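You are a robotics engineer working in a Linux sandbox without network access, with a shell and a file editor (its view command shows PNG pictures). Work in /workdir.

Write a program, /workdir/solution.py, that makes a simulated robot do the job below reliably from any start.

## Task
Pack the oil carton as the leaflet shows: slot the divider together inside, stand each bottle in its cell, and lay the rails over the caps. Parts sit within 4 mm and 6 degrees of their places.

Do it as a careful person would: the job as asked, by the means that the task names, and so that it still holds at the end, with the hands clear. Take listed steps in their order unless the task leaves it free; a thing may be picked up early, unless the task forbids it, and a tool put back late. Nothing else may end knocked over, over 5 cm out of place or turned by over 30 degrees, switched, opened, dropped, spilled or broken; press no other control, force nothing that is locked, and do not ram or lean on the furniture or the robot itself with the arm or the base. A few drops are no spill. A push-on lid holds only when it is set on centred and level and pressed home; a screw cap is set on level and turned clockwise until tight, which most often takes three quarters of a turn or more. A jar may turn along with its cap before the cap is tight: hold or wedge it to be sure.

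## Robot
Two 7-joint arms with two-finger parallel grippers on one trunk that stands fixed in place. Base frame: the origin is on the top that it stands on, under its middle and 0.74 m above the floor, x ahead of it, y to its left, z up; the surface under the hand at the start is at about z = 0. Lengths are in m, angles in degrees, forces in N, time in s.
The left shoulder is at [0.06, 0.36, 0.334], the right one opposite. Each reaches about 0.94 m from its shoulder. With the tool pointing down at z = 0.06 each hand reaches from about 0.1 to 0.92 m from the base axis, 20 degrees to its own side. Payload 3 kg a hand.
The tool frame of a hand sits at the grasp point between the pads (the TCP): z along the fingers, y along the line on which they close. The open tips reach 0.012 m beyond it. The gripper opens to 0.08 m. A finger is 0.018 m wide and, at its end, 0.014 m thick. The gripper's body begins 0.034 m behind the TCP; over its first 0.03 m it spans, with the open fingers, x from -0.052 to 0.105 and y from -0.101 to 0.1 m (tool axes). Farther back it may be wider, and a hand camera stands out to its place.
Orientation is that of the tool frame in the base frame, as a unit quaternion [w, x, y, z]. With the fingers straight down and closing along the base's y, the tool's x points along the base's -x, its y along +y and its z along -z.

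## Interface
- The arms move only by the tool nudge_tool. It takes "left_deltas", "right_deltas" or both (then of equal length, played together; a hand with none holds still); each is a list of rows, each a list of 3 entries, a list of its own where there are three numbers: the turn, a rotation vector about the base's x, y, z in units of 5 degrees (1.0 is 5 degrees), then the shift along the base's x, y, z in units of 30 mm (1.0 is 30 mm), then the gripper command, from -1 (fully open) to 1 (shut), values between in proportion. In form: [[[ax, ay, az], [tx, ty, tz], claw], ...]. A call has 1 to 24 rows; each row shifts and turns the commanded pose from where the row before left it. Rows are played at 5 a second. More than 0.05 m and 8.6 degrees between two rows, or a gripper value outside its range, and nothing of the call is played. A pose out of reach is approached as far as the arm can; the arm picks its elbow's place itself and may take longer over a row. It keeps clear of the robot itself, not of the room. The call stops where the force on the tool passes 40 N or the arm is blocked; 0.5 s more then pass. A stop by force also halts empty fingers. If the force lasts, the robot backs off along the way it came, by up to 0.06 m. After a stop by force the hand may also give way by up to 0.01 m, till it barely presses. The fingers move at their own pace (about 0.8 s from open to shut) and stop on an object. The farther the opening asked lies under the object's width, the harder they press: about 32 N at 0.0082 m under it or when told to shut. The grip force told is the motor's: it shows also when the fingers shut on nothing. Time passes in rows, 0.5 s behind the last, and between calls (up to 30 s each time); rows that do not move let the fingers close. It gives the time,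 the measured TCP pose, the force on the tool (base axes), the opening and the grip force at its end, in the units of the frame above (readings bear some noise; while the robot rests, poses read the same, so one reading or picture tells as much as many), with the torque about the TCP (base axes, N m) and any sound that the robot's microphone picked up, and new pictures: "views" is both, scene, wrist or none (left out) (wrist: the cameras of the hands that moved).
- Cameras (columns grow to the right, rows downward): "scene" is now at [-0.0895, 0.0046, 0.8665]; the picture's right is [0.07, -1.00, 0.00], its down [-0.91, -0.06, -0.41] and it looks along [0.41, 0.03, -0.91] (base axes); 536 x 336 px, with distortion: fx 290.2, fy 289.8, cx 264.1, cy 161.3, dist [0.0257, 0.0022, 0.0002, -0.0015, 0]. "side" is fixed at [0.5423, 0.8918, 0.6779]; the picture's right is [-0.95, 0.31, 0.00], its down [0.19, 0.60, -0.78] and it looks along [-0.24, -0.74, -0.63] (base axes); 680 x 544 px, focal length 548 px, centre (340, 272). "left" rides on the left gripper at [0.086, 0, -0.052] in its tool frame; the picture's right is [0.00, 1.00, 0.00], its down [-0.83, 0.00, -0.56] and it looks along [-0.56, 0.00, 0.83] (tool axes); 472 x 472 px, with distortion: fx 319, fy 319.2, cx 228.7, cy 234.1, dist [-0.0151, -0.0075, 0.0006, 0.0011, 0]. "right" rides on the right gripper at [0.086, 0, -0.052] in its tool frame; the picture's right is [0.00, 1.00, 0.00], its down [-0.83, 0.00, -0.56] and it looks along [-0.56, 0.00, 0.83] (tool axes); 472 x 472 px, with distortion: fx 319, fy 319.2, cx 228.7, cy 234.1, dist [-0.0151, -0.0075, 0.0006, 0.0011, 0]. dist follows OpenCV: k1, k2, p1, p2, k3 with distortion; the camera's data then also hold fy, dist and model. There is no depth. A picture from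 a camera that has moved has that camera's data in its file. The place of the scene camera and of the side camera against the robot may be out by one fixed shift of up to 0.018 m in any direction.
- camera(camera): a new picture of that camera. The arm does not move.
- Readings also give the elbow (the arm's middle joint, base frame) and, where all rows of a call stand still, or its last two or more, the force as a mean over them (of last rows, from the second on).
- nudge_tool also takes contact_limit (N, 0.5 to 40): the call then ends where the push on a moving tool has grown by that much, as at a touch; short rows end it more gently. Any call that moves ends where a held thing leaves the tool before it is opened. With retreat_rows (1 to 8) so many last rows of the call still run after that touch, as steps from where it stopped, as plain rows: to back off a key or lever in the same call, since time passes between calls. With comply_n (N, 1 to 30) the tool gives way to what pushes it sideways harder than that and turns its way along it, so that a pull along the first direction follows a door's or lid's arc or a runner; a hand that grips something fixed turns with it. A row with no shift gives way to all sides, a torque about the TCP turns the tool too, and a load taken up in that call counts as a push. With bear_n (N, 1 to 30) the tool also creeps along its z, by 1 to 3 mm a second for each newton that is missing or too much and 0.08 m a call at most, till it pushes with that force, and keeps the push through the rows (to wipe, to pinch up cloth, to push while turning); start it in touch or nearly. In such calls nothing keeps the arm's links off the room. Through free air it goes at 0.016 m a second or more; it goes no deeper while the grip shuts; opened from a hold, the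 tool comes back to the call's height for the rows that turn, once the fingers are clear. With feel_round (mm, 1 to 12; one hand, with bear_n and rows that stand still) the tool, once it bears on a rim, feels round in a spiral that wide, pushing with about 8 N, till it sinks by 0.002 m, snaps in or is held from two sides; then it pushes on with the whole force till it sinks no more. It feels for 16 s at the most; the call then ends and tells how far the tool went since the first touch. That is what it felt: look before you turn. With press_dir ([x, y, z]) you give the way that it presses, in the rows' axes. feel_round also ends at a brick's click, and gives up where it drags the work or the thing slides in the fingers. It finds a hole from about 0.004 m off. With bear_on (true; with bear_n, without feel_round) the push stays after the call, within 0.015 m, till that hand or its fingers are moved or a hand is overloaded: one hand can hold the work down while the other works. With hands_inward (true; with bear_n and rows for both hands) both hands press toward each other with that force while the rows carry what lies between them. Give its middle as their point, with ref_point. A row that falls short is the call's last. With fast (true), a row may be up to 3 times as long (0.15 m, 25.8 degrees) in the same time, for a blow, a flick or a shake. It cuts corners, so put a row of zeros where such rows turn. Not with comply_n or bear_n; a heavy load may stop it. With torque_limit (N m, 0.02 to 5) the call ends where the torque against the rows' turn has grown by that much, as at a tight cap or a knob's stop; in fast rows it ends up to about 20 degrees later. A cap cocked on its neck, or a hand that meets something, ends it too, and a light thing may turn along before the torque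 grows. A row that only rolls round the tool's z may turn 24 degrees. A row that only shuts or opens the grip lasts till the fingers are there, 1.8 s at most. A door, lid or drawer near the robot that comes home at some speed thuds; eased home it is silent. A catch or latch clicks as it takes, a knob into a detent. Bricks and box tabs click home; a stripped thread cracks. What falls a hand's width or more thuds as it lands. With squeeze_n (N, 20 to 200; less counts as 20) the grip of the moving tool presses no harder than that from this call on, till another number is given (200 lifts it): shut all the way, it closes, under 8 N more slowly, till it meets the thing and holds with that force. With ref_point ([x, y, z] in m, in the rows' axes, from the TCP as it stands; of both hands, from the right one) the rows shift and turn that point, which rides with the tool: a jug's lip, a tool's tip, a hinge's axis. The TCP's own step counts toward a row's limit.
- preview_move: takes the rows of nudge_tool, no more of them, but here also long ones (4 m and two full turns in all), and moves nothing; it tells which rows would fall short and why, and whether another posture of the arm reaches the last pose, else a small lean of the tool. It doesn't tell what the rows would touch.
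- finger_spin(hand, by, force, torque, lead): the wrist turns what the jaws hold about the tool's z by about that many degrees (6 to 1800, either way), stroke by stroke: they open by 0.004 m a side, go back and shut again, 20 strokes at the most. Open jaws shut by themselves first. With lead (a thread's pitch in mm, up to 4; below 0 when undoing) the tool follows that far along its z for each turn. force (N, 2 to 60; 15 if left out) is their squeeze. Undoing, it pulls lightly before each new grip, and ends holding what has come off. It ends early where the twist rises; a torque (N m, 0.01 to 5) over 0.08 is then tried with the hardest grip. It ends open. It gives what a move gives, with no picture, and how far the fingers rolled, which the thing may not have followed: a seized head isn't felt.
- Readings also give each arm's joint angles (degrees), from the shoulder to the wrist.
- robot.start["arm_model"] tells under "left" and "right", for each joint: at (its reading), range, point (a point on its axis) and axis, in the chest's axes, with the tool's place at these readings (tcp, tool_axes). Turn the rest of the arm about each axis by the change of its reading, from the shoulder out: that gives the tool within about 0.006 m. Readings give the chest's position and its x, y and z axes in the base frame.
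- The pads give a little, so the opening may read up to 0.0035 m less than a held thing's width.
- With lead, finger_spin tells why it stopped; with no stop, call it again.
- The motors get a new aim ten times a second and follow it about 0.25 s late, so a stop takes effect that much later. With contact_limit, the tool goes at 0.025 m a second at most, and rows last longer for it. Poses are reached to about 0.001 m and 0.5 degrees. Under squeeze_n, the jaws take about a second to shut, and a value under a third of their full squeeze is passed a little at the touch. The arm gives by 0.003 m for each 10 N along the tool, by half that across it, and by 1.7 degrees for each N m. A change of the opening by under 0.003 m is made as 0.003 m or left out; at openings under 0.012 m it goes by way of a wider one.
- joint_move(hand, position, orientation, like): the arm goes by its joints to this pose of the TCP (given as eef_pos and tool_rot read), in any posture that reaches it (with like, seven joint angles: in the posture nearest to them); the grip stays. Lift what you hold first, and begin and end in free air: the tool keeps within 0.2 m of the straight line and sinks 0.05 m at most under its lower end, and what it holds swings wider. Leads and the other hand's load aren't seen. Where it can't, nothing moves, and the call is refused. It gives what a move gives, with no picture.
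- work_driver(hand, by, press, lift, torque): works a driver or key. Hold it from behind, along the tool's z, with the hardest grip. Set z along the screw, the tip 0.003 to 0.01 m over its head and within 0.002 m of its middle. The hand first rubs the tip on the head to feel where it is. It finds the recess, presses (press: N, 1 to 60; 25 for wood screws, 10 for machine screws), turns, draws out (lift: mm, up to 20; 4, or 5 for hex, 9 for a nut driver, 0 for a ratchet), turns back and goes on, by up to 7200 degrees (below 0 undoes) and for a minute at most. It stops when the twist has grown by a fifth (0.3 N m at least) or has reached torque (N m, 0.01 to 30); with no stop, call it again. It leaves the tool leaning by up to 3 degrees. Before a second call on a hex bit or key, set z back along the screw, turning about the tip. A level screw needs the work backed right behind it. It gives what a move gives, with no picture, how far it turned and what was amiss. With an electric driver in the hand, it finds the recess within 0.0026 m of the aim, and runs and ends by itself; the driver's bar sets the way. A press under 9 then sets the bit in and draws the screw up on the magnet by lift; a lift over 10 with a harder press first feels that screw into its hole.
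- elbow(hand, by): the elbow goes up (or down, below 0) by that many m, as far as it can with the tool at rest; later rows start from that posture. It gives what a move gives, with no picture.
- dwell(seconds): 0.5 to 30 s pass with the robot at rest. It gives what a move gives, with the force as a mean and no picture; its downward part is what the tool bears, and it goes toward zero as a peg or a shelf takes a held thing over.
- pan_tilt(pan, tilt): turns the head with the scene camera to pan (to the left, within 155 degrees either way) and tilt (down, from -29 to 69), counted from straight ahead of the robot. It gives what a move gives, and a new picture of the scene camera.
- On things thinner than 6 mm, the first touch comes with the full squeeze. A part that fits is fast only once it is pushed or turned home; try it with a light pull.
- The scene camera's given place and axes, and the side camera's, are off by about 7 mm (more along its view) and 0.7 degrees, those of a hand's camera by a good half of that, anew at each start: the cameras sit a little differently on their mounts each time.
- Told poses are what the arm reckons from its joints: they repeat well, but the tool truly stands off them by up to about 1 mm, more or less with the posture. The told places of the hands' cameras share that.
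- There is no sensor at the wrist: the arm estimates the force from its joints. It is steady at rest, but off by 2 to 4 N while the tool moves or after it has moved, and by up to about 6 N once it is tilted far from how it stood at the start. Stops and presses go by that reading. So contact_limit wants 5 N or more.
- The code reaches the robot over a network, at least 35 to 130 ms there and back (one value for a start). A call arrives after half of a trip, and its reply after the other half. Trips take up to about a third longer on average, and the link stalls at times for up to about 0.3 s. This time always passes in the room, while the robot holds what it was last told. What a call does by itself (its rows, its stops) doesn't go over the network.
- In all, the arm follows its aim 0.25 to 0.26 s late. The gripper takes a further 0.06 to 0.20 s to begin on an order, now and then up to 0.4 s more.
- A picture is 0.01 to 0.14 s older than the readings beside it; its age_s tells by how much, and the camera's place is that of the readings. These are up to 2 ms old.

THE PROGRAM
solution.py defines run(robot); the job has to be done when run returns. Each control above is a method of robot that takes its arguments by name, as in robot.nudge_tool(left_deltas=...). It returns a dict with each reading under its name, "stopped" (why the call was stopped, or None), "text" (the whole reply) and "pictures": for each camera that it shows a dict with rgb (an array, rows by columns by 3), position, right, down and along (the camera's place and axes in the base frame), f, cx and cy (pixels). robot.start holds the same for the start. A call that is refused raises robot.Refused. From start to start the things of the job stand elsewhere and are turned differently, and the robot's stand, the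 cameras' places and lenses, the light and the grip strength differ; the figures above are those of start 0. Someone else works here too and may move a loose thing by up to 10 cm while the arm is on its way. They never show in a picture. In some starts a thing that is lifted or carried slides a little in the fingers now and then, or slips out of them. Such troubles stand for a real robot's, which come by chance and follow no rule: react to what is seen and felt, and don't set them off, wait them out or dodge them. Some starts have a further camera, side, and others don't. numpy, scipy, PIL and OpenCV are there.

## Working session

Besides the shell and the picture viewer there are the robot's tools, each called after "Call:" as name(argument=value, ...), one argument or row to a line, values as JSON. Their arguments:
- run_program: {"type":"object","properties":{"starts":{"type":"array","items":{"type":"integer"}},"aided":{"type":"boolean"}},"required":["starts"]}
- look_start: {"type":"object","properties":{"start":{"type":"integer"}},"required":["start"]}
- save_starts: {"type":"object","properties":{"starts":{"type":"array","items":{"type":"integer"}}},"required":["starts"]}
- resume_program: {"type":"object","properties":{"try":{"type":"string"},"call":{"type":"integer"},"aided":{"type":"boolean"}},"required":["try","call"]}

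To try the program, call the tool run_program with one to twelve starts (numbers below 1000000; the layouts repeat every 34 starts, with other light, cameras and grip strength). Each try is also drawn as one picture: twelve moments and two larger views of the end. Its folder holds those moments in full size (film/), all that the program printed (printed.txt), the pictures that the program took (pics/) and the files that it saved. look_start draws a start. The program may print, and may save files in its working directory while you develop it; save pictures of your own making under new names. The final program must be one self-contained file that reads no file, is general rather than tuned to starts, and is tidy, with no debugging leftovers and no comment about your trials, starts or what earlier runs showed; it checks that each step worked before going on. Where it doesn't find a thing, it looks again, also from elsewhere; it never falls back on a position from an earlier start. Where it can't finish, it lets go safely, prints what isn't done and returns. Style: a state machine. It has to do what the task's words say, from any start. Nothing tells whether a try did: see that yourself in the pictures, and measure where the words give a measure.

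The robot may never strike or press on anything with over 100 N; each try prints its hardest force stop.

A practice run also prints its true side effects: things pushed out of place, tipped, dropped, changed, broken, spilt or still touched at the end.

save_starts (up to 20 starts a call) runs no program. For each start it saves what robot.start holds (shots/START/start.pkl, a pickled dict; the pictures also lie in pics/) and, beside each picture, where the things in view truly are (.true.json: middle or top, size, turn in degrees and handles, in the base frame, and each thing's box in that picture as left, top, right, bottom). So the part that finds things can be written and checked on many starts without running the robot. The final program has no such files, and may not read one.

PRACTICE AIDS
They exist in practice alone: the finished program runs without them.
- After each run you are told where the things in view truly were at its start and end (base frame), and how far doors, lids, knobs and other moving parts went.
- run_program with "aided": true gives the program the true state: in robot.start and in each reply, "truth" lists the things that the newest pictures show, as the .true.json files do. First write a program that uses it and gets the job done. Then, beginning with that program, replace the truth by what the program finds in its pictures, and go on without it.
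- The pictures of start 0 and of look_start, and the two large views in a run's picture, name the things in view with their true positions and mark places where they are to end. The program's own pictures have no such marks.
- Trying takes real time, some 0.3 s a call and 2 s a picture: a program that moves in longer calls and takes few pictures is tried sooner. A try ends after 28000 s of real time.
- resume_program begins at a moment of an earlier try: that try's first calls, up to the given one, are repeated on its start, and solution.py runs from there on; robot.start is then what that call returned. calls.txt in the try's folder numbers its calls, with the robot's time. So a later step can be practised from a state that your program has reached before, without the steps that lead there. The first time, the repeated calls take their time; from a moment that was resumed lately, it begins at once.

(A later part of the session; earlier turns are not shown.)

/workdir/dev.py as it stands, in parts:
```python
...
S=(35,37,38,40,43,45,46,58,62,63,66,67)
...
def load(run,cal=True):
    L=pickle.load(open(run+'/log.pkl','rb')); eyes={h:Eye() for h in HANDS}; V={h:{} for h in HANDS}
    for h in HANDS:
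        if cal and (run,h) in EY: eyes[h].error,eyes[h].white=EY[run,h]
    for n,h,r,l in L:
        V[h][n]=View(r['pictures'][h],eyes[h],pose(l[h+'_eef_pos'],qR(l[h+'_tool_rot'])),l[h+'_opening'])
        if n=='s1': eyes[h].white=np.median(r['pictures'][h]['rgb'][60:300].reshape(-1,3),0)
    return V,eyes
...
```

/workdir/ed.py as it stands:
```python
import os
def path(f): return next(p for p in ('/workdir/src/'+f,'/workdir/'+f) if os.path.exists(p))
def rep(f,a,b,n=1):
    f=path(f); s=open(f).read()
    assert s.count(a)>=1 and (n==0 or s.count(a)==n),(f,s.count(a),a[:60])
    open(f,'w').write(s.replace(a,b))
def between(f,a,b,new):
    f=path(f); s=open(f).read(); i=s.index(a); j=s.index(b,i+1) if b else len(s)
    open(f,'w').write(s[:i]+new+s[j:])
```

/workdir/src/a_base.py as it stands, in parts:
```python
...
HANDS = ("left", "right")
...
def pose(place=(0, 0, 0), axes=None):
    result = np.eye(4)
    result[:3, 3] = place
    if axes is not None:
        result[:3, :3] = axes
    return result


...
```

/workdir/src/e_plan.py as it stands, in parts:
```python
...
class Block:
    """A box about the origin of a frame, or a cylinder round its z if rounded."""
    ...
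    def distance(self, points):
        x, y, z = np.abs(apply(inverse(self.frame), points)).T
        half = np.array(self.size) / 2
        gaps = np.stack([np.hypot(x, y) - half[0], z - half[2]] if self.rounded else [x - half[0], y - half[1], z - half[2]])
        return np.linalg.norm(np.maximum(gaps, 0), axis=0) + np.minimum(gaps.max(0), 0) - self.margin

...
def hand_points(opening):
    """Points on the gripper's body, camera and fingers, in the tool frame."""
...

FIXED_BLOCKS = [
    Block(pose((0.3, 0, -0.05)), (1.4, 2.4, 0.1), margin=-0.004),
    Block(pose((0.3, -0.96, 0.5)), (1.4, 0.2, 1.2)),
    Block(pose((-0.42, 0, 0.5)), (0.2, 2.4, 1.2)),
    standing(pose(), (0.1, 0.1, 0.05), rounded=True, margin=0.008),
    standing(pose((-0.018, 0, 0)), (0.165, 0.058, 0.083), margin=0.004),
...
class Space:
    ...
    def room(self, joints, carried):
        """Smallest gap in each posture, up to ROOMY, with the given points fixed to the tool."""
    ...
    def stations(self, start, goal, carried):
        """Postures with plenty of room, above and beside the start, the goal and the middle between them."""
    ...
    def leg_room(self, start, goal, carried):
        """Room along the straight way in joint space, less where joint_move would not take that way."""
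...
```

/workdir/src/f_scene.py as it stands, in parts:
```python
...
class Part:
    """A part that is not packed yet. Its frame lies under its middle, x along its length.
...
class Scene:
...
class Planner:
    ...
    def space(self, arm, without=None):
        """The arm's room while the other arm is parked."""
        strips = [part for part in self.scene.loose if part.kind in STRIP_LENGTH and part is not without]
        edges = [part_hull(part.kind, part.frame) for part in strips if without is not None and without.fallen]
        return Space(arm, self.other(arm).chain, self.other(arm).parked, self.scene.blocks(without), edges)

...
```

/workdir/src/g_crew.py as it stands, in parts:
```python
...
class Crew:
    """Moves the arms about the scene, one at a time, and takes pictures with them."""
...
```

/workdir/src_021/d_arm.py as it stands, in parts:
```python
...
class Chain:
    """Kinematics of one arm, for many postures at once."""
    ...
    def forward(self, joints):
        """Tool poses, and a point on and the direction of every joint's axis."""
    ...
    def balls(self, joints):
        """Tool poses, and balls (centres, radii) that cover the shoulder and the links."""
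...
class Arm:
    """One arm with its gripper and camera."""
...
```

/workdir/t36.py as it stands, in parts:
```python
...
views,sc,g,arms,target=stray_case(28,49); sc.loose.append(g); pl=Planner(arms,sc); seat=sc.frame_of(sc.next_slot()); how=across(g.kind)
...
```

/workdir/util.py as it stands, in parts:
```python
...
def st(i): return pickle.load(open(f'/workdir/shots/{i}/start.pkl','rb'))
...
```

```bash
cd /workdir && cat > p.py <<'E'
from ed import *
rep('e_plan.py','''FIXED_BLOCKS = [
    Block(pose((0.3, 0, -0.05)), (1.4, 2.4, 0.1), margin=-0.004),
    Block(pose((0.3, -0.96, 0.5)), (1.4, 0.2, 1.2)),
    Block(pose((-0.42, 0, 0.5)), (0.2, 2.4, 1.2)),
''','''# The table, the side wall, the room's back, the shelves, the head's mast and the arms' feet.
FIXED_BLOCKS = [
    Block(pose((0.3, 0, -0.05)), (1.4, 2.4, 0.1), margin=-0.004),
    Block(pose((0.3, -0.96, 0.5)), (1.4, 0.2, 1.2)),
    Block(pose((-0.42, 0, 0.5)), (0.2, 2.4, 1.2)),
    Block(pose((-0.33, -0.72, 0.5)), (0.4, 0.5, 1.2)),
''')
E
python p.py; cat > t39.py <<'E'
from dev import *
def scene_of(D,s,k=-1,filled=None):
    k=D['keep']['scene'][k]
    sc=Scene(); sc.carton,sc.rack,sc.leaflet,sc.wall=k['carton'],k['rack'],k['leaflet'],k['wall']; sc.loose=[Part(*p) for p in k['loose']]
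    class R: start=st(s%34)
    arms=[Arm(R,h) for h in HANDS]
    for a in arms: a.joints=a.parked
    return sc,arms
if __name__=='__main__':
    blk=FIXED_BLOCKS[3]; n=0; bad=[]
    for f in sorted(glob.glob('runs/0[12][0-9]_start*/dev.pkl')):
        s=int(f.split('start')[1].split('/')[0]); D=pickle.load(open(f,'rb')); h='right'
        Q=[r[h+'_joint angles'] for n,name,k,r in D['log'] if h+'_joint angles' in r]
        if not Q: continue
        t,c,r=Chain(st(s%34),h).balls(np.array(Q)); g=(blk.distance(c.reshape(-1,3)).reshape(len(Q),-1)-r).min(1)
        bad.append((round(g.min()*1000),f.split('/')[1],np.round(Q[g.argmin()])))
    for b in sorted(bad,key=lambda b:b[0])[:5]: print(b)
    D=pickle.load(open('runs/032_start46/dev.pkl','rb')); sc,arms=scene_of(D,46,0); a=arms[0]; crew=Crew(arms,sc)
    for q in ([-52.8,12.8,103.4,155.8,-42.7,-2.4,16.],[-67.8,39.,127.5,148.9,-44.3,30.8,16.9]):
        q=np.array(q); sp=crew.space(a); hand=hand_points(0.08); t=a.chain.forward(q)[0][0]
        print(t[:3,3],t[:3,2],'room',sp.room(q[None],hand),a.chain.low,a.chain.high); S=sp.stations(q,a.parked,hand); print(len(S)); print(S[:6].round()); print([round(sp.leg_room(q,x,hand)*1000,1) for x in S])
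E
OMP_NUM_THREADS=1 python t39.py
```

```text
(-9, '027_start55', array([ 46., -40.,  11., 157.,   9.,  68.,  16.]))
(-4, '014_start142', array([ 21., -40.,  35., 170.,  32.,  60.,  10.]))
(4, '026_start49', array([ 38., -37.,  10., 158.,   5.,  64., -13.]))
(5, '013_start131', array([ 19., -38.,   1., 152.,  23.,  80.,  11.]))
(5, '022_start267', array([ 19., -38.,   1., 152.,  23.,  80.,  10.]))
[ 0.29 -0.06  0.22] [ 0.14 -0.51 -0.85] room [0.03] [-164.  -99. -164.    6. -164.  -33. -209.] [164.  99. 164. 174. 164. 179. 119.]
51
[[-49.  29.  99. 151. -72.  13.  37.]
 [-39.  20.  85. 145. -19.   6. -17.]
 [-39.  53. 105. 157. -94.  41.  63.]
 [-73.  71. 103. 167. -87.  44.  26.]
 [ 48.   7.  21. 138.  16.   3. -22.]
 [-49.  29.  99. 151. -72.  13.  37.]]
[np.float64(22.0), np.float64(22.0), np.float64(22.0), np.float64(7.2), np.float64(22.0), np.float64(22.0), np.float64(22.0), np.float64(22.0), np.float64(22.0), np.float64(22.0), np.float64(22.0), np.float64(22.0), np.float64(22.0), np.float64(22.0), np.float64(22.0), np.float64(22.0), np.float64(22.0), np.float64(22.0), np.float64(-28.5), np.float64(-52.1), np.float64(-23.7), np.float64(-25.2), np.float64(-34.3), np.float64(-22.8), np.float64(-47.2), np.float64(-18.3), np.float64(-19.0), np.float64(-28.9), np.float64(-9.9), np.float64(-33.4), np.float64(-6.3), np.float64(-5.3), np.float64(-15.8), np.float64(-93.4), np.float64(-58.8), np.float64(-143.1), np.float64(-125.1), np.float64(-72.3), np.float64(-93.0), np.float64(-93.4), np.float64(-58.8), np.float64(-143.1), np.float64(-125.1), np.float64(-72.3), np.float64(-93.0), np.float64(-93.4), np.float64(-58.8), np.float64(-143.1), np.float64(-125.1), np.float64(-72.3), np.float64(-93.0)]
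[ 0.29 -0.06  0.36] [ 0.14 -0.51 -0.85] room [0.03] [-164.  -99. -164.    6. -164.  -33. -209.] [164.  99. 164. 174. 164. 179. 119.]
51
[[-52.  58. 119. 145. -64.  50.  29.]
 [-56.  43. 110. 134. -46.  38.   6.]
 [-39.  66. 126. 151. -72.  62.  49.]
 [-69.  81. 128. 158. -63.  64.  21.]
 [-34.  31. 105. 128. -46.  34.  24.]
 [-52.  58. 119. 145. -64.  50.  29.]]
[np.float64(22.0), np.float64(22.0), np.float64(22.0), np.float64(22.0), np.float64(22.0), np.float64(22.0), np.float64(22.0), np.float64(22.0), np.float64(22.0), np.float64(22.0), np.float64(22.0), np.float64(22.0), np.float64(22.0), np.float64(22.0), np.float64(22.0), np.float64(22.0), np.float64(22.0), np.float64(22.0), np.float64(-48.3), np.float64(-60.3), np.float64(-51.7), np.float64(-41.3), np.float64(-48.3), np.float64(-121.5), np.float64(-137.4), np.float64(-124.3), np.float64(-112.9), np.float64(-121.5), np.float64(-164.9), np.float64(-184.0), np.float64(-168.1), np.float64(-154.8), np.float64(-164.9), np.float64(-175.7), np.float64(-162.0), np.float64(-181.6), np.float64(-162.1), np.float64(-183.1), np.float64(-174.6), np.float64(-175.7), np.float64(-162.0), np.float64(-181.6), np.float64(-162.1), np.float64(-183.1), np.float64(-174.6), np.float64(-175.7), np.float64(-162.0), np.float64(-181.6), np.float64(-162.1), np.float64(-183.1), np.float64(-174.6)]
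```

```bash
cd /workdir && ls && wc -l src/*
```

```text
after.sh
build.py
built
cal1.py
cal2.py
cal3.py
chk.py
dev.py
devhook.py
drop1.py
drop2.py
ed.py
ends.py
ev.py
eyes.pkl
g_old.py
lay0.pkl
lay1.pkl
lay10.pkl
lay11.pkl
lay12.pkl
lay13.pkl
lay14.pkl
lay15.pkl
lay16.pkl
lay17.pkl
lay18.pkl
lay19.pkl
lay2.pkl
lay20.pkl
lay21.pkl
lay22.pkl
lay23.pkl
lay24.pkl
lay25.pkl
lay26.pkl
lay27.pkl
lay28.pkl
lay29.pkl
lay3.pkl
lay30.pkl
lay31.pkl
lay32.pkl
lay33.pkl
lay4.pkl
lay5.pkl
lay6.pkl
lay7.pkl
lay8.pkl
lay9.pkl
lg.sh
lib0.py
p.py
pics
probe.py
probe2.py
runs
s0.txt
s1.txt
shots
show.py
show2.py
sim.py
sim2.py
sim3.py
sim4.py
sim5.py
solution.py
src
src_014
src_019
src_021
start0
stray_21_34.pkl
stray_21_36.pkl
stray_21_39.pkl
stray_21_41.pkl
stray_21_42.pkl
stray_21_44.pkl
stray_21_48.pkl
stray_21_49.pkl
stray_21_50.pkl
stray_21_51.pkl
stray_21_52.pkl
t.py
t1.py
t10.py
t11.py
t12.py
t13.py
t14.py
t15.py
t16.py
t17.py
t18.py
t19.py
t2.py
t20.py
t21.py
t22.py
t23.py
t24.py
t25.py
t26.py
t27.py
t28.py
t29.py
t3.py
t30.py
t31.py
t32.py
t33.py
t34.py
t35.py
t36.py
t37.py
t38.py
t39.py
t4.py
t5.py
t6.py
t7.py
t8.py
t9.py
tex.pkl
topple1.py
util.py
v
why.py
   139 src/a_base.py
   314 src/b_view.py
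   474 src/c_find.py
   176 src/d_arm.py
   191 src/e_plan.py
   118 src/e_stray.py
   565 src/f_scene.py
   197 src/g_crew.py
   527 src/h_job.py
  2701 total
```

```bash
cd /workdir && cp -r src src_033 && cat src/a_base.py src/d_arm.py
```

```text
"""Packs the oil carton: two long strips, three short strips, twelve bottles, three rails.

Everything is found and measured with the two wrist cameras. Lengths are in metres and
angles in degrees. A "spot" is (x, y, yaw) on the table; a "pose" is a 4 x 4 matrix.
"""
import copy
import itertools
from dataclasses import dataclass, field, replace
from enum import Enum, auto
from functools import cached_property

import cv2
import numpy as np
from scipy.ndimage import gaussian_filter1d
from scipy.sparse.csgraph import dijkstra
from scipy.spatial.transform import Rotation

# ---------------------------------------------------------------- the parts

CARTON = np.array([0.2126, 0.1516, 0.076])
CARTON_WALL = 0.003
CARTON_FLOOR = 0.006
CELL_PITCH = 0.049
STRIP_LENGTH = {"long": 0.205, "short": 0.144}
STRIP_HEIGHT = 0.062
STRIP_THICKNESS = 0.003
FLUTE_PITCH = {"long": 0.00777, "short": 0.007655}
FLUTE_CREST = np.array([0.0, -0.00075])
FLUTE_STEP = 0.0005
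SLOTS = {"long": [(x * CELL_PITCH, STRIP_HEIGHT) for x in (-1, 0, 1)], "short": [(x * CELL_PITCH, 0) for x in (-0.5, 0.5)]}
RACK_ORDER = ("short", "short", "short", "long", "long")
RACK = np.array([0.128, 0.19, 0.02])
RACK_PITCH = 0.035
RACK_BARS = 0.038
RACK_TOP = 0.070
RAIL = np.array([0.190, 0.031, 0.0173])
RAIL_WALL = 0.003
BOTTLE_HEIGHT, BOTTLE_RADIUS, BOTTLE_SHOULDER = 0.095, 0.020, 0.059
CAP_HEIGHT, CAP_RADIUS = 0.020, 0.011
LABEL = (0.0185, 0.0427)
COLOURS = ("blue", "green", "orange")
LEAFLET = np.array([0.302, 0.42])
LEAFLET_LEAN, LEAFLET_FOOT = 60.0, 0.0047
NEAREST_WALL, NARROWEST_TABLE = 0.69, 0.44
TABLE = ((-0.12, -0.86), (0.74, 0.80))

# Weights on white-balanced RGB that make the named surface stand out from the table.
TINTS = {
    "blue": (-1.2, 0.0, 1.2),
    "green": (-1.1, 2.2, -1.1),
    "orange": (0.87, 0.0, -0.87),
    "card": (2.2, 0.0, -2.2),
    "paper": (2.5, 0.0, -2.0),
}

# ---------------------------------------------------------------- the robot

HANDS = ("left", "right")
FULL_OPENING = 0.08
PAD_GIVE = 0.0006
FINGERTIP = np.array([0.009, 0.0, 0.0105])
CAMERA_PLACE = np.array([0.0864, 0.0, -0.052])
CAMERA_PITCH = 34.25
MOUNT_SPREAD = (0.004, 0.004, 0.004, 0.3, 0.3, 0.3)
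UP = np.array([0.0, 0.0, 1.0])


# ---------------------------------------------------------------- geometry

def turn(vector):
    """Rotation matrix of a rotation vector in degrees."""
    return Rotation.from_rotvec(vector, degrees=True).as_matrix()


def turn_vector(matrix):
    return Rotation.from_matrix(matrix).as_rotvec(degrees=True)


def pose(place=(0, 0, 0), axes=None):
    result = np.eye(4)
    result[:3, 3] = place
    if axes is not None:
        result[:3, :3] = axes
    return result


def spot_pose(spot, z=0.0):
    c, s = np.cos(np.radians(spot[2])), np.sin(np.radians(spot[2]))
    return np.array([[c, -s, 0, spot[0]], [s, c, 0, spot[1]], [0, 0, 1, z], [0, 0, 0, 1.0]])


def pose_spot(frame):
    return np.array([frame[0, 3], frame[1, 3], heading(frame[:, 0])])


def tool_pose(place, yaw=0.0, tilt=0.0):
    """Fingers down, camera towards the robot; tilt swings the camera's view towards the vertical."""
    return pose(place, turn([0, 0, yaw]) @ turn([0, tilt, 0]) @ np.diag([-1.0, 1.0, -1.0]))


def tip_pose(place, yaw, tilt):
    """Like tool_pose, but with the fingertips' lowest edge at the place."""
    return tool_pose(place, yaw, tilt) @ pose(FINGERTIP * (np.sign(tilt), 0, -1))


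def shifted(frame, by):
    return pose(frame[:3, 3] + by, frame[:3, :3])


def inverse(frame):
    return pose(-frame[:3, :3].T @ frame[:3, 3], frame[:3, :3].T)


def apply(frame, points):
    return np.asarray(points) @ frame[:3, :3].T + frame[:3, 3]


def wrap(angle, period=360.0):
    return (angle + period / 2) % period - period / 2


def unit(vectors):
    return vectors / np.maximum(np.linalg.norm(vectors, axis=-1, keepdims=True), 1e-12)


def heading(vector):
    return np.degrees(np.arctan2(vector[1], vector[0]))


def lattice(*values):
    return np.array(list(itertools.product(*values)), float)


def camera_mount(error):
    """Pose of a wrist camera in its tool frame, given its shift and turn from the drawing."""
    c, s = np.cos(np.radians(CAMERA_PITCH)), np.sin(np.radians(CAMERA_PITCH))
    drawn = np.array([[0, 1, 0], [-c, 0, -s], [-s, 0, c]]).T
    return pose(CAMERA_PLACE + error[:3], turn(error[3:]) @ drawn)


# ---------------------------------------------------------------- the arms

class Chain:
    """Kinematics of one arm, for many postures at once."""

    EASY = np.array([0, 0, 0, 120, 0, 70, -45.0])
    STIFFNESS = np.array([0.3, 0.3, 1.0, 0.0, 0.5, 0.2, 0.02]) / 60 ** 2

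    def __init__(self, start, hand):
        model = start["arm_model"][hand]
        chest = pose(start["chest position"], np.array(start["chest axes"]).T)
        self.at = np.array(model["at"])
        self.low, self.high = np.array(model["range"]).T
        self.points = apply(chest, model["point"])
        self.axes = unit(np.array(model["axis"])) @ chest[:3, :3].T
        self.tool = chest @ pose(model["tcp"], Rotation.from_matrix(np.array(model["tool_axes"]).T).as_matrix())
        self.shoulder = self.points[0]
        self.cross = np.cross(np.eye(3), self.axes[:, None])

    def forward(self, joints):
        """Tool poses, and a point on and the direction of every joint's axis."""
        angles = np.radians(np.atleast_2d(joints) - self.at)[..., None, None]
        turns = np.eye(3) + np.sin(angles) * self.cross + (1 - np.cos(angles)) * (self.cross @ self.cross)
        link = np.tile(np.eye(4), (len(turns), 1, 1))
        points, axes = np.zeros((2, len(turns), 7, 3))
        for i in range(7):
            points[:, i] = link[:, :3, :3] @ self.points[i] + link[:, :3, 3]
            axes[:, i] = link[:, :3, :3] @ self.axes[i]
            link[:, :3, :3] = link[:, :3, :3] @ turns[:, i]
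            link[:, :3, 3] = points[:, i] - link[:, :3, :3] @ self.points[i]
        return link @ self.tool, points, axes

    def overrun(self, joints, margin):
        return np.maximum(0, joints - self.high + margin) - np.maximum(0, self.low + margin - joints)

    def strain(self, joints):
        """Cost of a posture: far from the easy one, or near the joints' limits."""
        return (self.STIFFNESS * (joints - self.EASY) ** 2 + (self.overrun(joints, 15) / 10) ** 2).sum(-1)

    def solve(self, goals, seed=None, swing=0.0):
        """Postures for the goal poses, and whether they reach them. swing leans the elbow sideways."""
        wanted = self.EASY + (0, 0, swing, 0, 0, 0, 0)
        if seed is None:
            seed = np.tile(wanted, (len(goals), 1))
            wrist = goals[:, :3, 3] - 0.21 * goals[:, :3, 2] - self.shoulder
            bearing = -np.degrees(np.arctan2(wrist[:, 1], wrist[:, 0]))
            yaw = np.degrees(np.arctan2(-goals[:, 0, 1], goals[:, 1, 1]))
            seed[:, 0], seed[:, 6] = bearing - swing, wrap(yaw + bearing - wanted[6]) + wanted[6]
        joints, miss = np.array(seed, float), np.zeros(len(goals))
        busy = np.arange(len(goals))
        for _ in range(40):
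            q = joints[busy]
            tools, points, axes = self.forward(q)
            twist = Rotation.from_matrix(goals[busy, :3, :3] @ tools[:, :3, :3].swapaxes(1, 2)).as_rotvec()
            error = np.c_[goals[busy, :3, 3] - tools[:, :3, 3], 0.3 * twist]
            slopes = np.radians(np.concatenate([np.cross(axes, tools[:, None, :3, 3] - points), 0.3 * axes], 2))
            over = self.overrun(q, 12)
            weights = self.STIFFNESS + 0.02 * (over != 0) + 3e-4
            pull = 1e6 * slopes @ error[..., None] - (self.STIFFNESS * (q - wanted) + 0.02 * over)[..., None]
            step = np.linalg.solve(1e6 * slopes @ slopes.swapaxes(1, 2) + weights[..., None] * np.eye(7), pull)[..., 0]
            size = np.abs(step).max(1)
            joints[busy] += step * np.minimum(1, 15 / np.maximum(size, 1e-9))[:, None]
            miss[busy] = np.linalg.norm(error, axis=1)
            busy = busy[size > 0.1]
            if not len(busy):
                break
        return joints, (miss < 0.002) & ~self.overrun(joints, 2).any(1)

    def balls(self, joints):
        """Tool poses, and balls (centres, radii) that cover the shoulder and the links."""
        tools, points, axes = self.forward(joints)
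        shoulder, elbow, wrist = points[:, 1], points[:, 3], points[:, 4]
        forearm = wrist + axes[:, 4] * ((elbow - wrist) * axes[:, 4]).sum(1, keepdims=True)
        balls = [(shoulder + k * axes[:, 1], 0.068) for k in (-0.06, 0.06)]
        balls += [(shoulder + k * (points[:, 2] - shoulder), 0.065) for k in (0.3, 0.55, 0.8)]
        balls += [(elbow + k * axes[:, 3], 0.068) for k in (-0.045, 0.045)]
        balls += [(forearm + k * (wrist - forearm), 0.063) for k in (0.2, 0.4, 0.6, 0.8)]
        balls += [(wrist + k * axes[:, 5], 0.06) for k in (-0.06, 0.0, 0.06)]
        balls += [(tools[:, :3, 3] - k * tools[:, :3, 2], 0.05) for k in (0.15, 0.2, 0.25)]
        return tools, np.stack([centre for centre, _ in balls], 1), np.array([radius for _, radius in balls])


class Arm:
    """One arm with its gripper and camera."""

    def __init__(self, robot, name):
        self.robot, self.name = robot, name
        self.side = 1 if name == "left" else -1
        self.chain = Chain(robot.start, name)
        self.eye = Eye()
        self.camera_offsets = []
        self.barred, self.bumps = [], []
        self.parked = self.chain.solve(tool_pose((0.27, self.side * 0.64, 0.42), self.side * 20)[None])[0][0]
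        self.claw = -1.0
        self.load = None
        self.read(robot.start)

    def read(self, reply):
        w, x, y, z = reply[f"{self.name}_tool_rot"]
        self.tool = pose(reply[f"{self.name}_eef_pos"], Rotation.from_quat([x, y, z, w]).as_matrix())
        self.joints = np.array(reply[f"{self.name}_joint angles"])
        self.opening = reply[f"{self.name}_opening"]
        self.stopped = reply.get("stopped")

    def is_at(self, goal, within=0.004):
        return (np.linalg.norm(goal[:3, 3] - self.tool[:3, 3]) < within
                and np.linalg.norm(turn_vector(goal[:3, :3] @ self.tool[:3, :3].T)) < 2)

    def lost_load(self):
        return self.load is not None and not self.load.fits(self.opening)

    def load_hulls(self):
        return [] if self.load is None else [apply(self.tool, self.load.points())]

    def play(self, rows, **options):
        for first in range(0, len(rows), 24):
            self.read(self.robot.nudge_tool(**{f"{self.name}_deltas": rows[first:first + 24]}, **options))
            if self.stopped:
                break

    def rows(self, goals, step):
        rows = []
        for start, goal in zip((self.tool,) + goals, goals):
            shift, twist = goal[:3, 3] - start[:3, 3], turn_vector(goal[:3, :3] @ start[:3, :3].T)
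            count = int(max(np.linalg.norm(shift) / step, np.linalg.norm(twist) / 6)) + 1
            rows += [[(twist / count / 5).tolist(), (shift / count / 0.03).tolist(), self.claw]] * count
        return rows

    def can_slide(self, goal):
        """Tells whether the arm can go straight to the goal; if not, its present posture is barred."""
        reply = self.robot.preview_move(**{f"{self.name}_deltas": self.rows((goal,), 0.02)})
        if reply.get(f"{self.name} hand would fall short"):
            self.barred.append(self.joints)
            return False
        return True

    def slide(self, *goals, step=0.025, opening=None, **options):
        """Moves along straight lines through the goal poses; tells whether the last was reached."""
        if opening is not None:
            self.claw = 1 - 2 * opening / FULL_OPENING
        self.play(self.rows(goals, step), **options)
        return not self.stopped and self.is_at(goals[-1])

    def rise_to(self, z, opening=None):
        return self.slide(shifted(self.tool, max(0.0, z - self.tool[2, 3]) * UP), opening=opening)

    def grip(self, opening, **options):
        self.claw = 1 - 2 * opening / FULL_OPENING
        self.play([[[0.0] * 3, [0.0] * 3, self.claw]] * 2, **options)

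    def swing(self, joints):
        """Goes by the joints to a posture; tells whether its pose was reached."""
        goal = self.chain.forward(joints)[0][0]
        x, y, z, w = Rotation.from_matrix(goal[:3, :3]).as_quat().tolist()
        try:
            self.read(self.robot.joint_move(hand=self.name, position=goal[:3, 3].tolist(),
                                            orientation=[w, x, y, z], like=joints.tolist()))
        except self.robot.Refused:
            self.barred.append(joints)
            return False
        return self.is_at(goal, 0.008)

    def look(self):
        return logged(self, self._look())  #D
    def _look(self):  #D
        """A new picture. The camera's told pose is a second reading of the tool's; the two are averaged."""
        picture = self.robot.camera(camera=self.name)["pictures"][self.name]
        axes = Rotation.from_matrix(np.c_[picture["right"], picture["down"], picture["along"]]).as_matrix()
        told = pose(picture["position"], axes) @ inverse(camera_mount(np.zeros(6)))
        self.camera_offsets.append(told[:3, 3] - self.tool[:3, 3])
        shift = self.camera_offsets[-1] - np.mean(self.camera_offsets, axis=0)
        twist = turn_vector(told[:3, :3] @ self.tool[:3, :3].T)
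        self.tool = pose(self.tool[:3, 3] + shift / 2, turn(twist / 2) @ self.tool[:3, :3])
        return View(picture, self.eye, self.tool, self.opening)
```

```bash
cd /workdir && cat src/e_plan.py src/e_stray.py
```

```text
# ---------------------------------------------------------------- keeping clear

@dataclass
class Block:
    """A box about the origin of a frame, or a cylinder round its z if rounded."""
    frame: np.ndarray
    size: tuple
    rounded: bool = False
    margin: float = 0.003

    def distance(self, points):
        x, y, z = np.abs(apply(inverse(self.frame), points)).T
        half = np.array(self.size) / 2
        gaps = np.stack([np.hypot(x, y) - half[0], z - half[2]] if self.rounded else [x - half[0], y - half[1], z - half[2]])
        return np.linalg.norm(np.maximum(gaps, 0), axis=0) + np.minimum(gaps.max(0), 0) - self.margin

    def depths(self, camera, rays):
        """How far the rays, given in the camera's axes, go until they meet the box; 2 m where they miss it."""
        local = inverse(self.frame) @ camera
        ends = [(side * np.array(self.size) / 2 - local[:3, 3]) / (rays @ local[:3, :3].T + 1e-9) for side in (-1, 1)]
        near, far = np.minimum(*ends).max(-1), np.maximum(*ends).min(-1)
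        return np.where((0 < near) & (near < far), near, 2)

    def bounds(self):
        reach = np.abs(self.frame[:3, :3]) @ self.size / 2
        return self.frame[:3, 3] - reach, self.frame[:3, 3] + reach


def standing(frame, size, at=(0, 0, 0), **options):
    """A block that stands on the point at of a frame."""
    return Block(frame @ pose(np.add(at, (0, 0, size[2] / 2))), size, **options)


def hand_points(opening):
    """Points on the gripper's body, camera and fingers, in the tool frame."""
    across = np.linspace(-0.1, 0.1, 15)
    return np.vstack([lattice((-0.021, 0, 0.021), across, (-0.034,)),
                      lattice((-0.023,), across, (-0.047, -0.06)),
                      lattice((-0.026, 0.026), across[::2], (-0.073, -0.105)),
                      lattice((-0.031, -0.042), (-0.018, -0.006, 0.006, 0.018), (-0.044,)),
                      lattice((-0.053,), (-0.018, -0.006, 0.006, 0.018), (-0.044, -0.056, -0.069, -0.082)),
                      lattice((0.04, 0.055, 0.07, 0.085, 0.1), (-0.019, 0, 0.019), (-0.044,)),
                      lattice((0.113,), (-0.019, 0, 0.019), (-0.06, -0.08)),
                      *(hull for side in (-1, 1) for hull in finger_hulls(opening, side))])


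def hand_blocks(tool, margin):
    """Blocks that cover the gripper's body, its camera and its open fingers."""
    boxes = (((0, 0, -0.071), (0.052, 0.2, 0.074)), ((0.03, 0, -0.065), (0.166, 0.038, 0.042)),
             ((0, 0, -0.012), (0.026, 0.126, 0.045)))
    return [Block(tool @ pose(middle), size, margin=margin) for middle, size in boxes]


# The table, the side wall, the room's back, the shelves, the head's mast and the arms' feet.
FIXED_BLOCKS = [
    Block(pose((0.3, 0, -0.05)), (1.4, 2.4, 0.1), margin=-0.004),
    Block(pose((0.3, -0.96, 0.5)), (1.4, 0.2, 1.2)),
    Block(pose((-0.42, 0, 0.5)), (0.2, 2.4, 1.2)),
    Block(pose((-0.33, -0.72, 0.5)), (0.4, 0.5, 1.2)),
    standing(pose(), (0.1, 0.1, 0.05), rounded=True, margin=0.008),
    standing(pose((-0.018, 0, 0)), (0.165, 0.058, 0.083), margin=0.004),
    standing(pose((0, 0, 0.08), turn([0, -6.5, 0])), (0.036, 0.036, 0.85), rounded=True, margin=0.02),
] + [block for y in (-0.36, 0.36) for block in (
    standing(pose((0.06, y, 0)), (0.135, 0.135, 0.3), rounded=True, margin=0.012),
    standing(pose((0.02, y, 0)), (0.23, 0.19, 0.025), margin=0.005),
    standing(pose((0.02, y, 0)), (0.22, 0.15, 0.1), margin=0.005))]

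ROOMY = 0.03


def is_like(joints, posture):
    return (np.abs(joints - posture) < (8, 8, 8, 8, 12, 12, 25)).all(1)


class Space:
    """Tells how much room one arm has among the blocks and beside the other arm.

    edges are sets of points on things so thin that they could pass between the hand's points.
    """

    def __init__(self, arm, other_chain, other_joints, blocks, edges=()):
        tools, centres, radii = other_chain.balls(other_joints)
        self.arm, self.blocks = arm, FIXED_BLOCKS + blocks + hand_blocks(tools[0], 0.008)
        self.other, self.edges = (centres[0], radii + 0.025), edges

    def room(self, joints, carried):
        """Smallest gap in each posture, up to ROOMY, with the given points fixed to the tool."""
        tools, centres, radii = self.arm.chain.balls(joints)
        hand = carried @ tools[:, :3, :3].swapaxes(1, 2) + tools[:, None, :3, 3]
        points = np.concatenate([hand, centres[:, 5:]], 1)
        sizes = np.r_[np.zeros(len(carried)), radii[5:]]
        low, high = points - sizes[:, None] - 0.05, points + sizes[:, None] + 0.05
        lowest, highest = low.min(1), high.max(1)
        gaps = np.full(points.shape[:2], ROOMY)
        for block in self.blocks:
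            first, last = block.bounds()
            rows = np.flatnonzero(((lowest < last) & (highest > first)).all(1))
            i, j = np.nonzero(((low[rows] < last) & (high[rows] > first)).all(2))
            gaps[rows[i], j] = np.minimum(gaps[rows[i], j], block.distance(points[rows[i], j]) - sizes[j])
        gaps = gaps.min(1)
        for centre, radius in zip(*self.other):
            rows = np.flatnonzero(((lowest < centre + radius) & (highest > centre - radius)).all(1))
            gaps[rows] = np.minimum(gaps[rows], (np.linalg.norm(points[rows] - centre, axis=2) - sizes).min(1) - radius)
        for edge, block in itertools.product(self.edges, hand_blocks(pose(), 0)[:2]):
            in_tool = (edge - tools[:, None, :3, 3]) @ tools[:, :3, :3]
            gaps = np.minimum(gaps, block.distance(in_tool.reshape(-1, 3)).reshape(len(tools), -1).min(1))
        outer = np.r_[:len(carried), len(carried) + 6:len(sizes)]
        for k in (0, 1):
            own = np.linalg.norm(points[:, outer] - centres[:, k, None], axis=2) - sizes[outer] - radii[k]
            gaps = np.minimum(gaps, own.min(1))
        return gaps

    def is_clear(self, points):
        return all(block.distance(points.reshape(-1, 3)).min() > 0 for block in self.blocks)

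    def cost(self, joints, carried):
        """Cost of postures; infinite where they would touch something or are like one that went wrong."""
        room = self.room(joints, carried)
        for posture in self.arm.barred + self.arm.bumps:
            room[is_like(joints, posture)] = 0
        return np.where(room > 0, self.arm.chain.strain(joints) + 3 * np.exp(-np.maximum(room, 0) / 0.005), np.inf)

    def rate(self, stops, carried, swings=(0.0,)):
        """Costs of going through rows of poses, and the postures at the last of them."""
        best, postures = np.full(len(stops[0]), np.inf), np.zeros((len(stops[0]), 7))
        for swing in swings:
            total, joints = np.zeros(len(best)), None
            for goals, points in zip(stops, carried):
                alive = np.flatnonzero(np.isfinite(total))
                if not len(alive):
                    break
                solved, reached = self.arm.chain.solve(goals[alive], None if joints is None else joints[alive], swing)
                joints = np.zeros_like(postures)
                joints[alive] = solved
                total[alive[~reached]] = np.inf
                if reached.any():
                    total[alive[reached]] += self.cost(solved[reached], points)
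            better = total < best
            best[better], postures[better] = total[better], joints[better]
        return best, postures

    def stations(self, start, goal, carried):
        """Postures with plenty of room, above and beside the start, the goal and the middle between them."""
        seeds = np.repeat(np.linspace(start, goal, 3), 18, axis=0)
        tools = self.arm.chain.forward(seeds)[0]
        out = tools[:, :2, 3] - self.arm.chain.shoulder[:2]
        easy = self.arm.chain.shoulder[:2] + unit(out) * np.clip(np.linalg.norm(out, axis=1, keepdims=True), 0.36, 0.55)
        easy[:, 0] = np.clip(easy[:, 0], 0.2, 0.48)
        tools[:, :2, 3] += np.tile([(0, 0), (0.12, 0), (-0.12, 0), (0, 0.12), (0, -0.12), (0, 0)], (9, 1))
        tools[5::6, :2, 3] = easy[5::6]
        tools[:, 2, 3] = np.maximum(tools[:, 2, 3] + 0.02, np.tile(np.repeat((0.0, 0.29, 0.39), 6), 3))
        joints, reached = self.arm.chain.solve(tools, seeds)
        return joints[reached & np.isfinite(self.cost(joints, carried)) & (self.room(joints, carried) > 0.012)]

    def leg_room(self, start, goal, carried):
        """Room along the straight way in joint space, less where joint_move would not take that way."""
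        joints = np.linspace(start, goal, int(np.abs(goal - start).max() / 2.5) + 3)
        places = self.arm.chain.forward(joints)[0][:, :3, 3]
        way = unit(places[-1] - places[0])
        stray = np.linalg.norm(np.cross(places - places[0], way), axis=1).max()
        sink = places[[0, -1], 2].min() - places[:, 2].min()
        room = self.room(joints, carried)
        for posture in self.arm.bumps:
            room[is_like(joints, posture)] = 0
        steps = np.arange(len(joints))
        allowed = np.minimum(0.008, np.minimum(room[0] + 0.001 * (steps - 2), room[-1] + 0.001 * (steps[::-1] - 2)))
        return min((room - allowed).min(), 0.18 - stray, 0.04 - sink)

    def route(self, start, goal, carried):
        """Postures to go through from the start to the goal, or None where no way is clear."""
        if self.leg_room(start, goal, carried) >= 0:
            return [goal]
        nodes = np.vstack([start, goal, self.stations(start, goal, carried)])
        lengths = np.abs(nodes[:, None] - nodes).max(-1) + 25
        clear = set()
        for _ in range(250):
            distances, before = dijkstra(lengths, indices=1, return_predecessors=True)
            if np.isinf(distances[0]):
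                break
            way = [0]
            while way[-1] != 1:
                way.append(before[way[-1]])
            for leg in zip(way, way[1:]):
                if leg not in clear and self.leg_room(*nodes[list(leg)], carried) < 0:
                    lengths[leg] = lengths[leg[::-1]] = np.inf
                    break
                clear.add(leg)
            else:
                return list(nodes[way[1:]])
        return None


# ---------------------------------------------------------------- finding a strip that has come to lie anyhow

class EdgeMap:
    """The edges in a view, and which of them the known blocks hide or account for."""

    def __init__(self, view, blocks):
        self.view, self.camera = view, view.camera
        rows, columns = np.indices(view.raw.shape[:2], np.float32)[:, ::2, ::2]
        rays = unit(np.dstack([(np.dstack([columns, rows]) - view.centre) / view.focal, np.ones_like(rows)]))
        depths = np.array([block.depths(self.camera, rays) for block in blocks])
        known = cv2.morphologyEx(np.uint8(depths.argmin(0)), cv2.MORPH_GRADIENT, np.ones((3, 3))) > 0
        depth, self.novel = (cv2.resize(np.float32(image), view.raw.shape[1::-1], interpolation=cv2.INTER_NEAREST) * view.free
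                             for image in (depths.min(0), 1 - 0.7 * known))
        slopes = np.stack(np.gradient(np.log(view.colours(0.9) + 0.2), axis=(1, 0)))
        tensor = np.dstack([(slopes[i] * slopes[j]).mean(-1) for i, j in ((0, 0), (0, 1), (1, 1))])
        self.layers = {blur: np.dstack([cv2.GaussianBlur(tensor, (0, 0), blur), depth, self.novel, view.brown()])
                       for blur in (SHARP, SOFT)}

    def read(self, points, tangents, blur):
        """At the points: the edge strength across and along the tangents, and whether they show, are novel and are brown."""
        pixels = self.view.project(points, self.camera)
        u, v = np.moveaxis(unit(self.view.project(points + 0.001 * tangents, self.camera) - pixels), -1, 0)
        xx, xy, yy, depth, novel, brown = np.moveaxis(sample(self.layers[blur], pixels), -1, 0)
        along = u * u * xx + 2 * u * v * xy + v * v * yy
        across, along = (np.sqrt(np.maximum(energy, 0)) for energy in (xx + yy - along, along))
        shown = np.linalg.norm(points - self.camera[:3, 3], axis=-1) < depth + 0.004
        return across / (across + 0.02), along / (along + 0.02), shown, novel, brown

    def edge_evidence(self, points, tangents, blur):
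        across, along, shown, novel, _ = self.read(points, tangents, blur)
        evidence = across - 0.4 * along - 0.3
        return shown * np.minimum(evidence, novel * evidence)

    def straight_edges(self):
        """Rays through the two ends of each novel straight edge in the picture."""
        for tint, scale in itertools.product(((0.33, 0.33, 0.33), (0, 0, 1)), (0.6, 0.3)):
            grey = np.uint8(np.clip(100 * np.log(self.view.colours() @ np.float32(tint) + 0.2) + 160, 0, 255))
            lines = cv2.createLineSegmentDetector(scale=scale, quant=1.0).detect(grey)[0]
            for ends in () if lines is None else lines.reshape(-1, 2, 2):
                if np.linalg.norm(ends[1] - ends[0]) > 22 and sample(self.novel, np.linspace(*ends, 12)).mean() > 0.6:
                    yield np.c_[(ends - self.view.centre) / self.view.focal, (1, 1)] @ self.camera[:3, :3].T


SHARP, SOFT = 0.6, 2


def stray_lines(maps, centre, reach, most):
    """Straight edges in space within reach of the centre, as (point, direction); the clearest first."""
    heights, found = lattice(*[np.arange(0.002, 0.14, 0.004)] * 2), []
    for source in maps:
        eye = source.camera[:3, 3]
        for rays in source.straight_edges():
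            a, b = (eye + (z[:, None] - eye[2]) / ray[2] * ray for z, ray in zip(heights.T, rays))
            length, off = np.linalg.norm(b - a, axis=1), np.linalg.norm((a + b)[:, :2] / 2 - centre[:2], axis=1)
            fitting = (length > 0.025) & (length < 0.22) & (np.abs(b - a)[:, 2] < 0.7 * length) & (off < reach)
            if fitting.any():
                a, b, length = a[fitting, None], b[fitting, None], length[fitting]
                points = a + np.linspace(0, 1, 8)[:, None] * (b - a)
                scores = sum(edges.edge_evidence(points, unit(b - a), SHARP).mean(1) for edges in maps)
                i = scores.argmax()
                found.append((scores[i] * np.sqrt(min(length[i], 0.1)), (a + b)[i, 0] / 2, unit(b - a)[i, 0]))
    lines = []
    for _, point, direction in sorted(found, key=lambda item: -item[0]):
        if not any(abs(direction @ d) > 0.998 and np.linalg.norm(np.cross(point - p, d)) < 0.004 for p, d in lines):
            lines.append((point, direction))
    return lines[:most]


def plate_scores(maps, kind, frames, blur, spacing=0.007):
    """Evidence for a strip at each of the frames: edges along its outline and its slots, and an even face between."""
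    half = STRIP_LENGTH[kind] / 2
    corners = np.array([(half, 0, 0), (half, 0, STRIP_HEIGHT), (-half, 0, STRIP_HEIGHT), (-half, 0, 0)])
    lines = list(zip(corners, np.roll(corners, -1, 0))) + [((x, 0, z), (x, 0, STRIP_HEIGHT / 2)) for x, z in SLOTS[kind]]
    points, tangents = segments(lines, spacing, 0.004)
    face = lattice(np.linspace(0.007 - half, half - 0.007, round(half / spacing)), (0,), (0.008, 0.023, 0.039, 0.054))
    face = face[np.all([np.abs(face[:, 0] - x) > 0.006 for x, _ in SLOTS[kind]], axis=0)]
    axes, origins = frames[:, :3, :3].swapaxes(1, 2), frames[:, None, :3, 3]
    total = 0
    for edges in maps:
        facing = np.abs((unit(edges.camera[:3, 3] - origins[:, 0]) * axes[:, 1]).sum(1))
        total += edges.edge_evidence(points @ axes + origins, tangents @ axes, blur).sum(1) * np.minimum(0.4 + 4 * facing, 1)
        across, along, shown, _, brown = edges.read(face @ axes + origins, axes[:, :1], SHARP)
        even = np.minimum(0.1, 0.45 - np.maximum(across, along)) - 0.3 * np.abs(brown - (kind == "long"))
        total += (even * shown).sum(1) * np.clip(3 * facing - 0.5, 0, 1)
    sunk = np.maximum(0, -0.002 - (corners @ axes + origins)[..., 2].min(1))
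    return total * spacing / (4 * half + 2 * STRIP_HEIGHT) / len(maps) - 10 * sunk


def refine_plate(maps, kind, frame):
    """Shifts and turns a strip's frame to where the evidence is best; gives that frame and the evidence."""
    moves = np.vstack([np.zeros(6), np.random.default_rng(0).normal(size=(150, 6))]) * (1, 1, 1, 1500, 600, 600)
    middle = pose(STRIP_HEIGHT / 2 * UP)
    for size in np.geomspace(0.003, 0.0003, 12):
        steps = np.tile(np.eye(4), (len(moves), 1, 1))
        steps[:, :3, :3], steps[:, :3, 3] = turn(size * moves[:, 3:]), size * moves[:, :3]
        frames = frame @ middle @ steps @ inverse(middle)
        scores = plate_scores(maps, kind, frames, SOFT if size > 0.0015 else SHARP)
        frame = frames[scores.argmax()]
    return frame, scores.max()


def find_stray(maps, kind, centre, reach):
    """The frame of a strip that lies or leans within reach of the centre, and the evidence for it."""
    half, found = STRIP_LENGTH[kind] / 2, []
    placings = np.array([pose(axes=turn([roll, 0, 0])) @ pose((along, 0, -STRIP_HEIGHT))
                         for roll in range(-120, 121, 6) for along in np.arange(0.01 - half, half - 0.01, 0.006)])
    for point, direction in stray_lines(maps, centre, reach, 60):
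        side = unit(np.cross(UP, direction))
        frames = pose(point, np.c_[direction, side, np.cross(direction, side)]) @ placings
        scores = plate_scores(maps, kind, frames, SOFT, 0.016)
        found.append((scores.max(), frames[scores.argmax()]))
    over = pose(STRIP_HEIGHT * UP, turn([180, 0, 0]))
    found = [refine_plate(maps, kind, frame @ flip)
             for _, frame in sorted(found, key=lambda item: -item[0])[:6] for flip in (np.eye(4), over)]
    keep('strays', found)  #D
    return max(found, key=lambda item: item[1] + 0.01 * item[0][2, 2], default=(None, 0))
```

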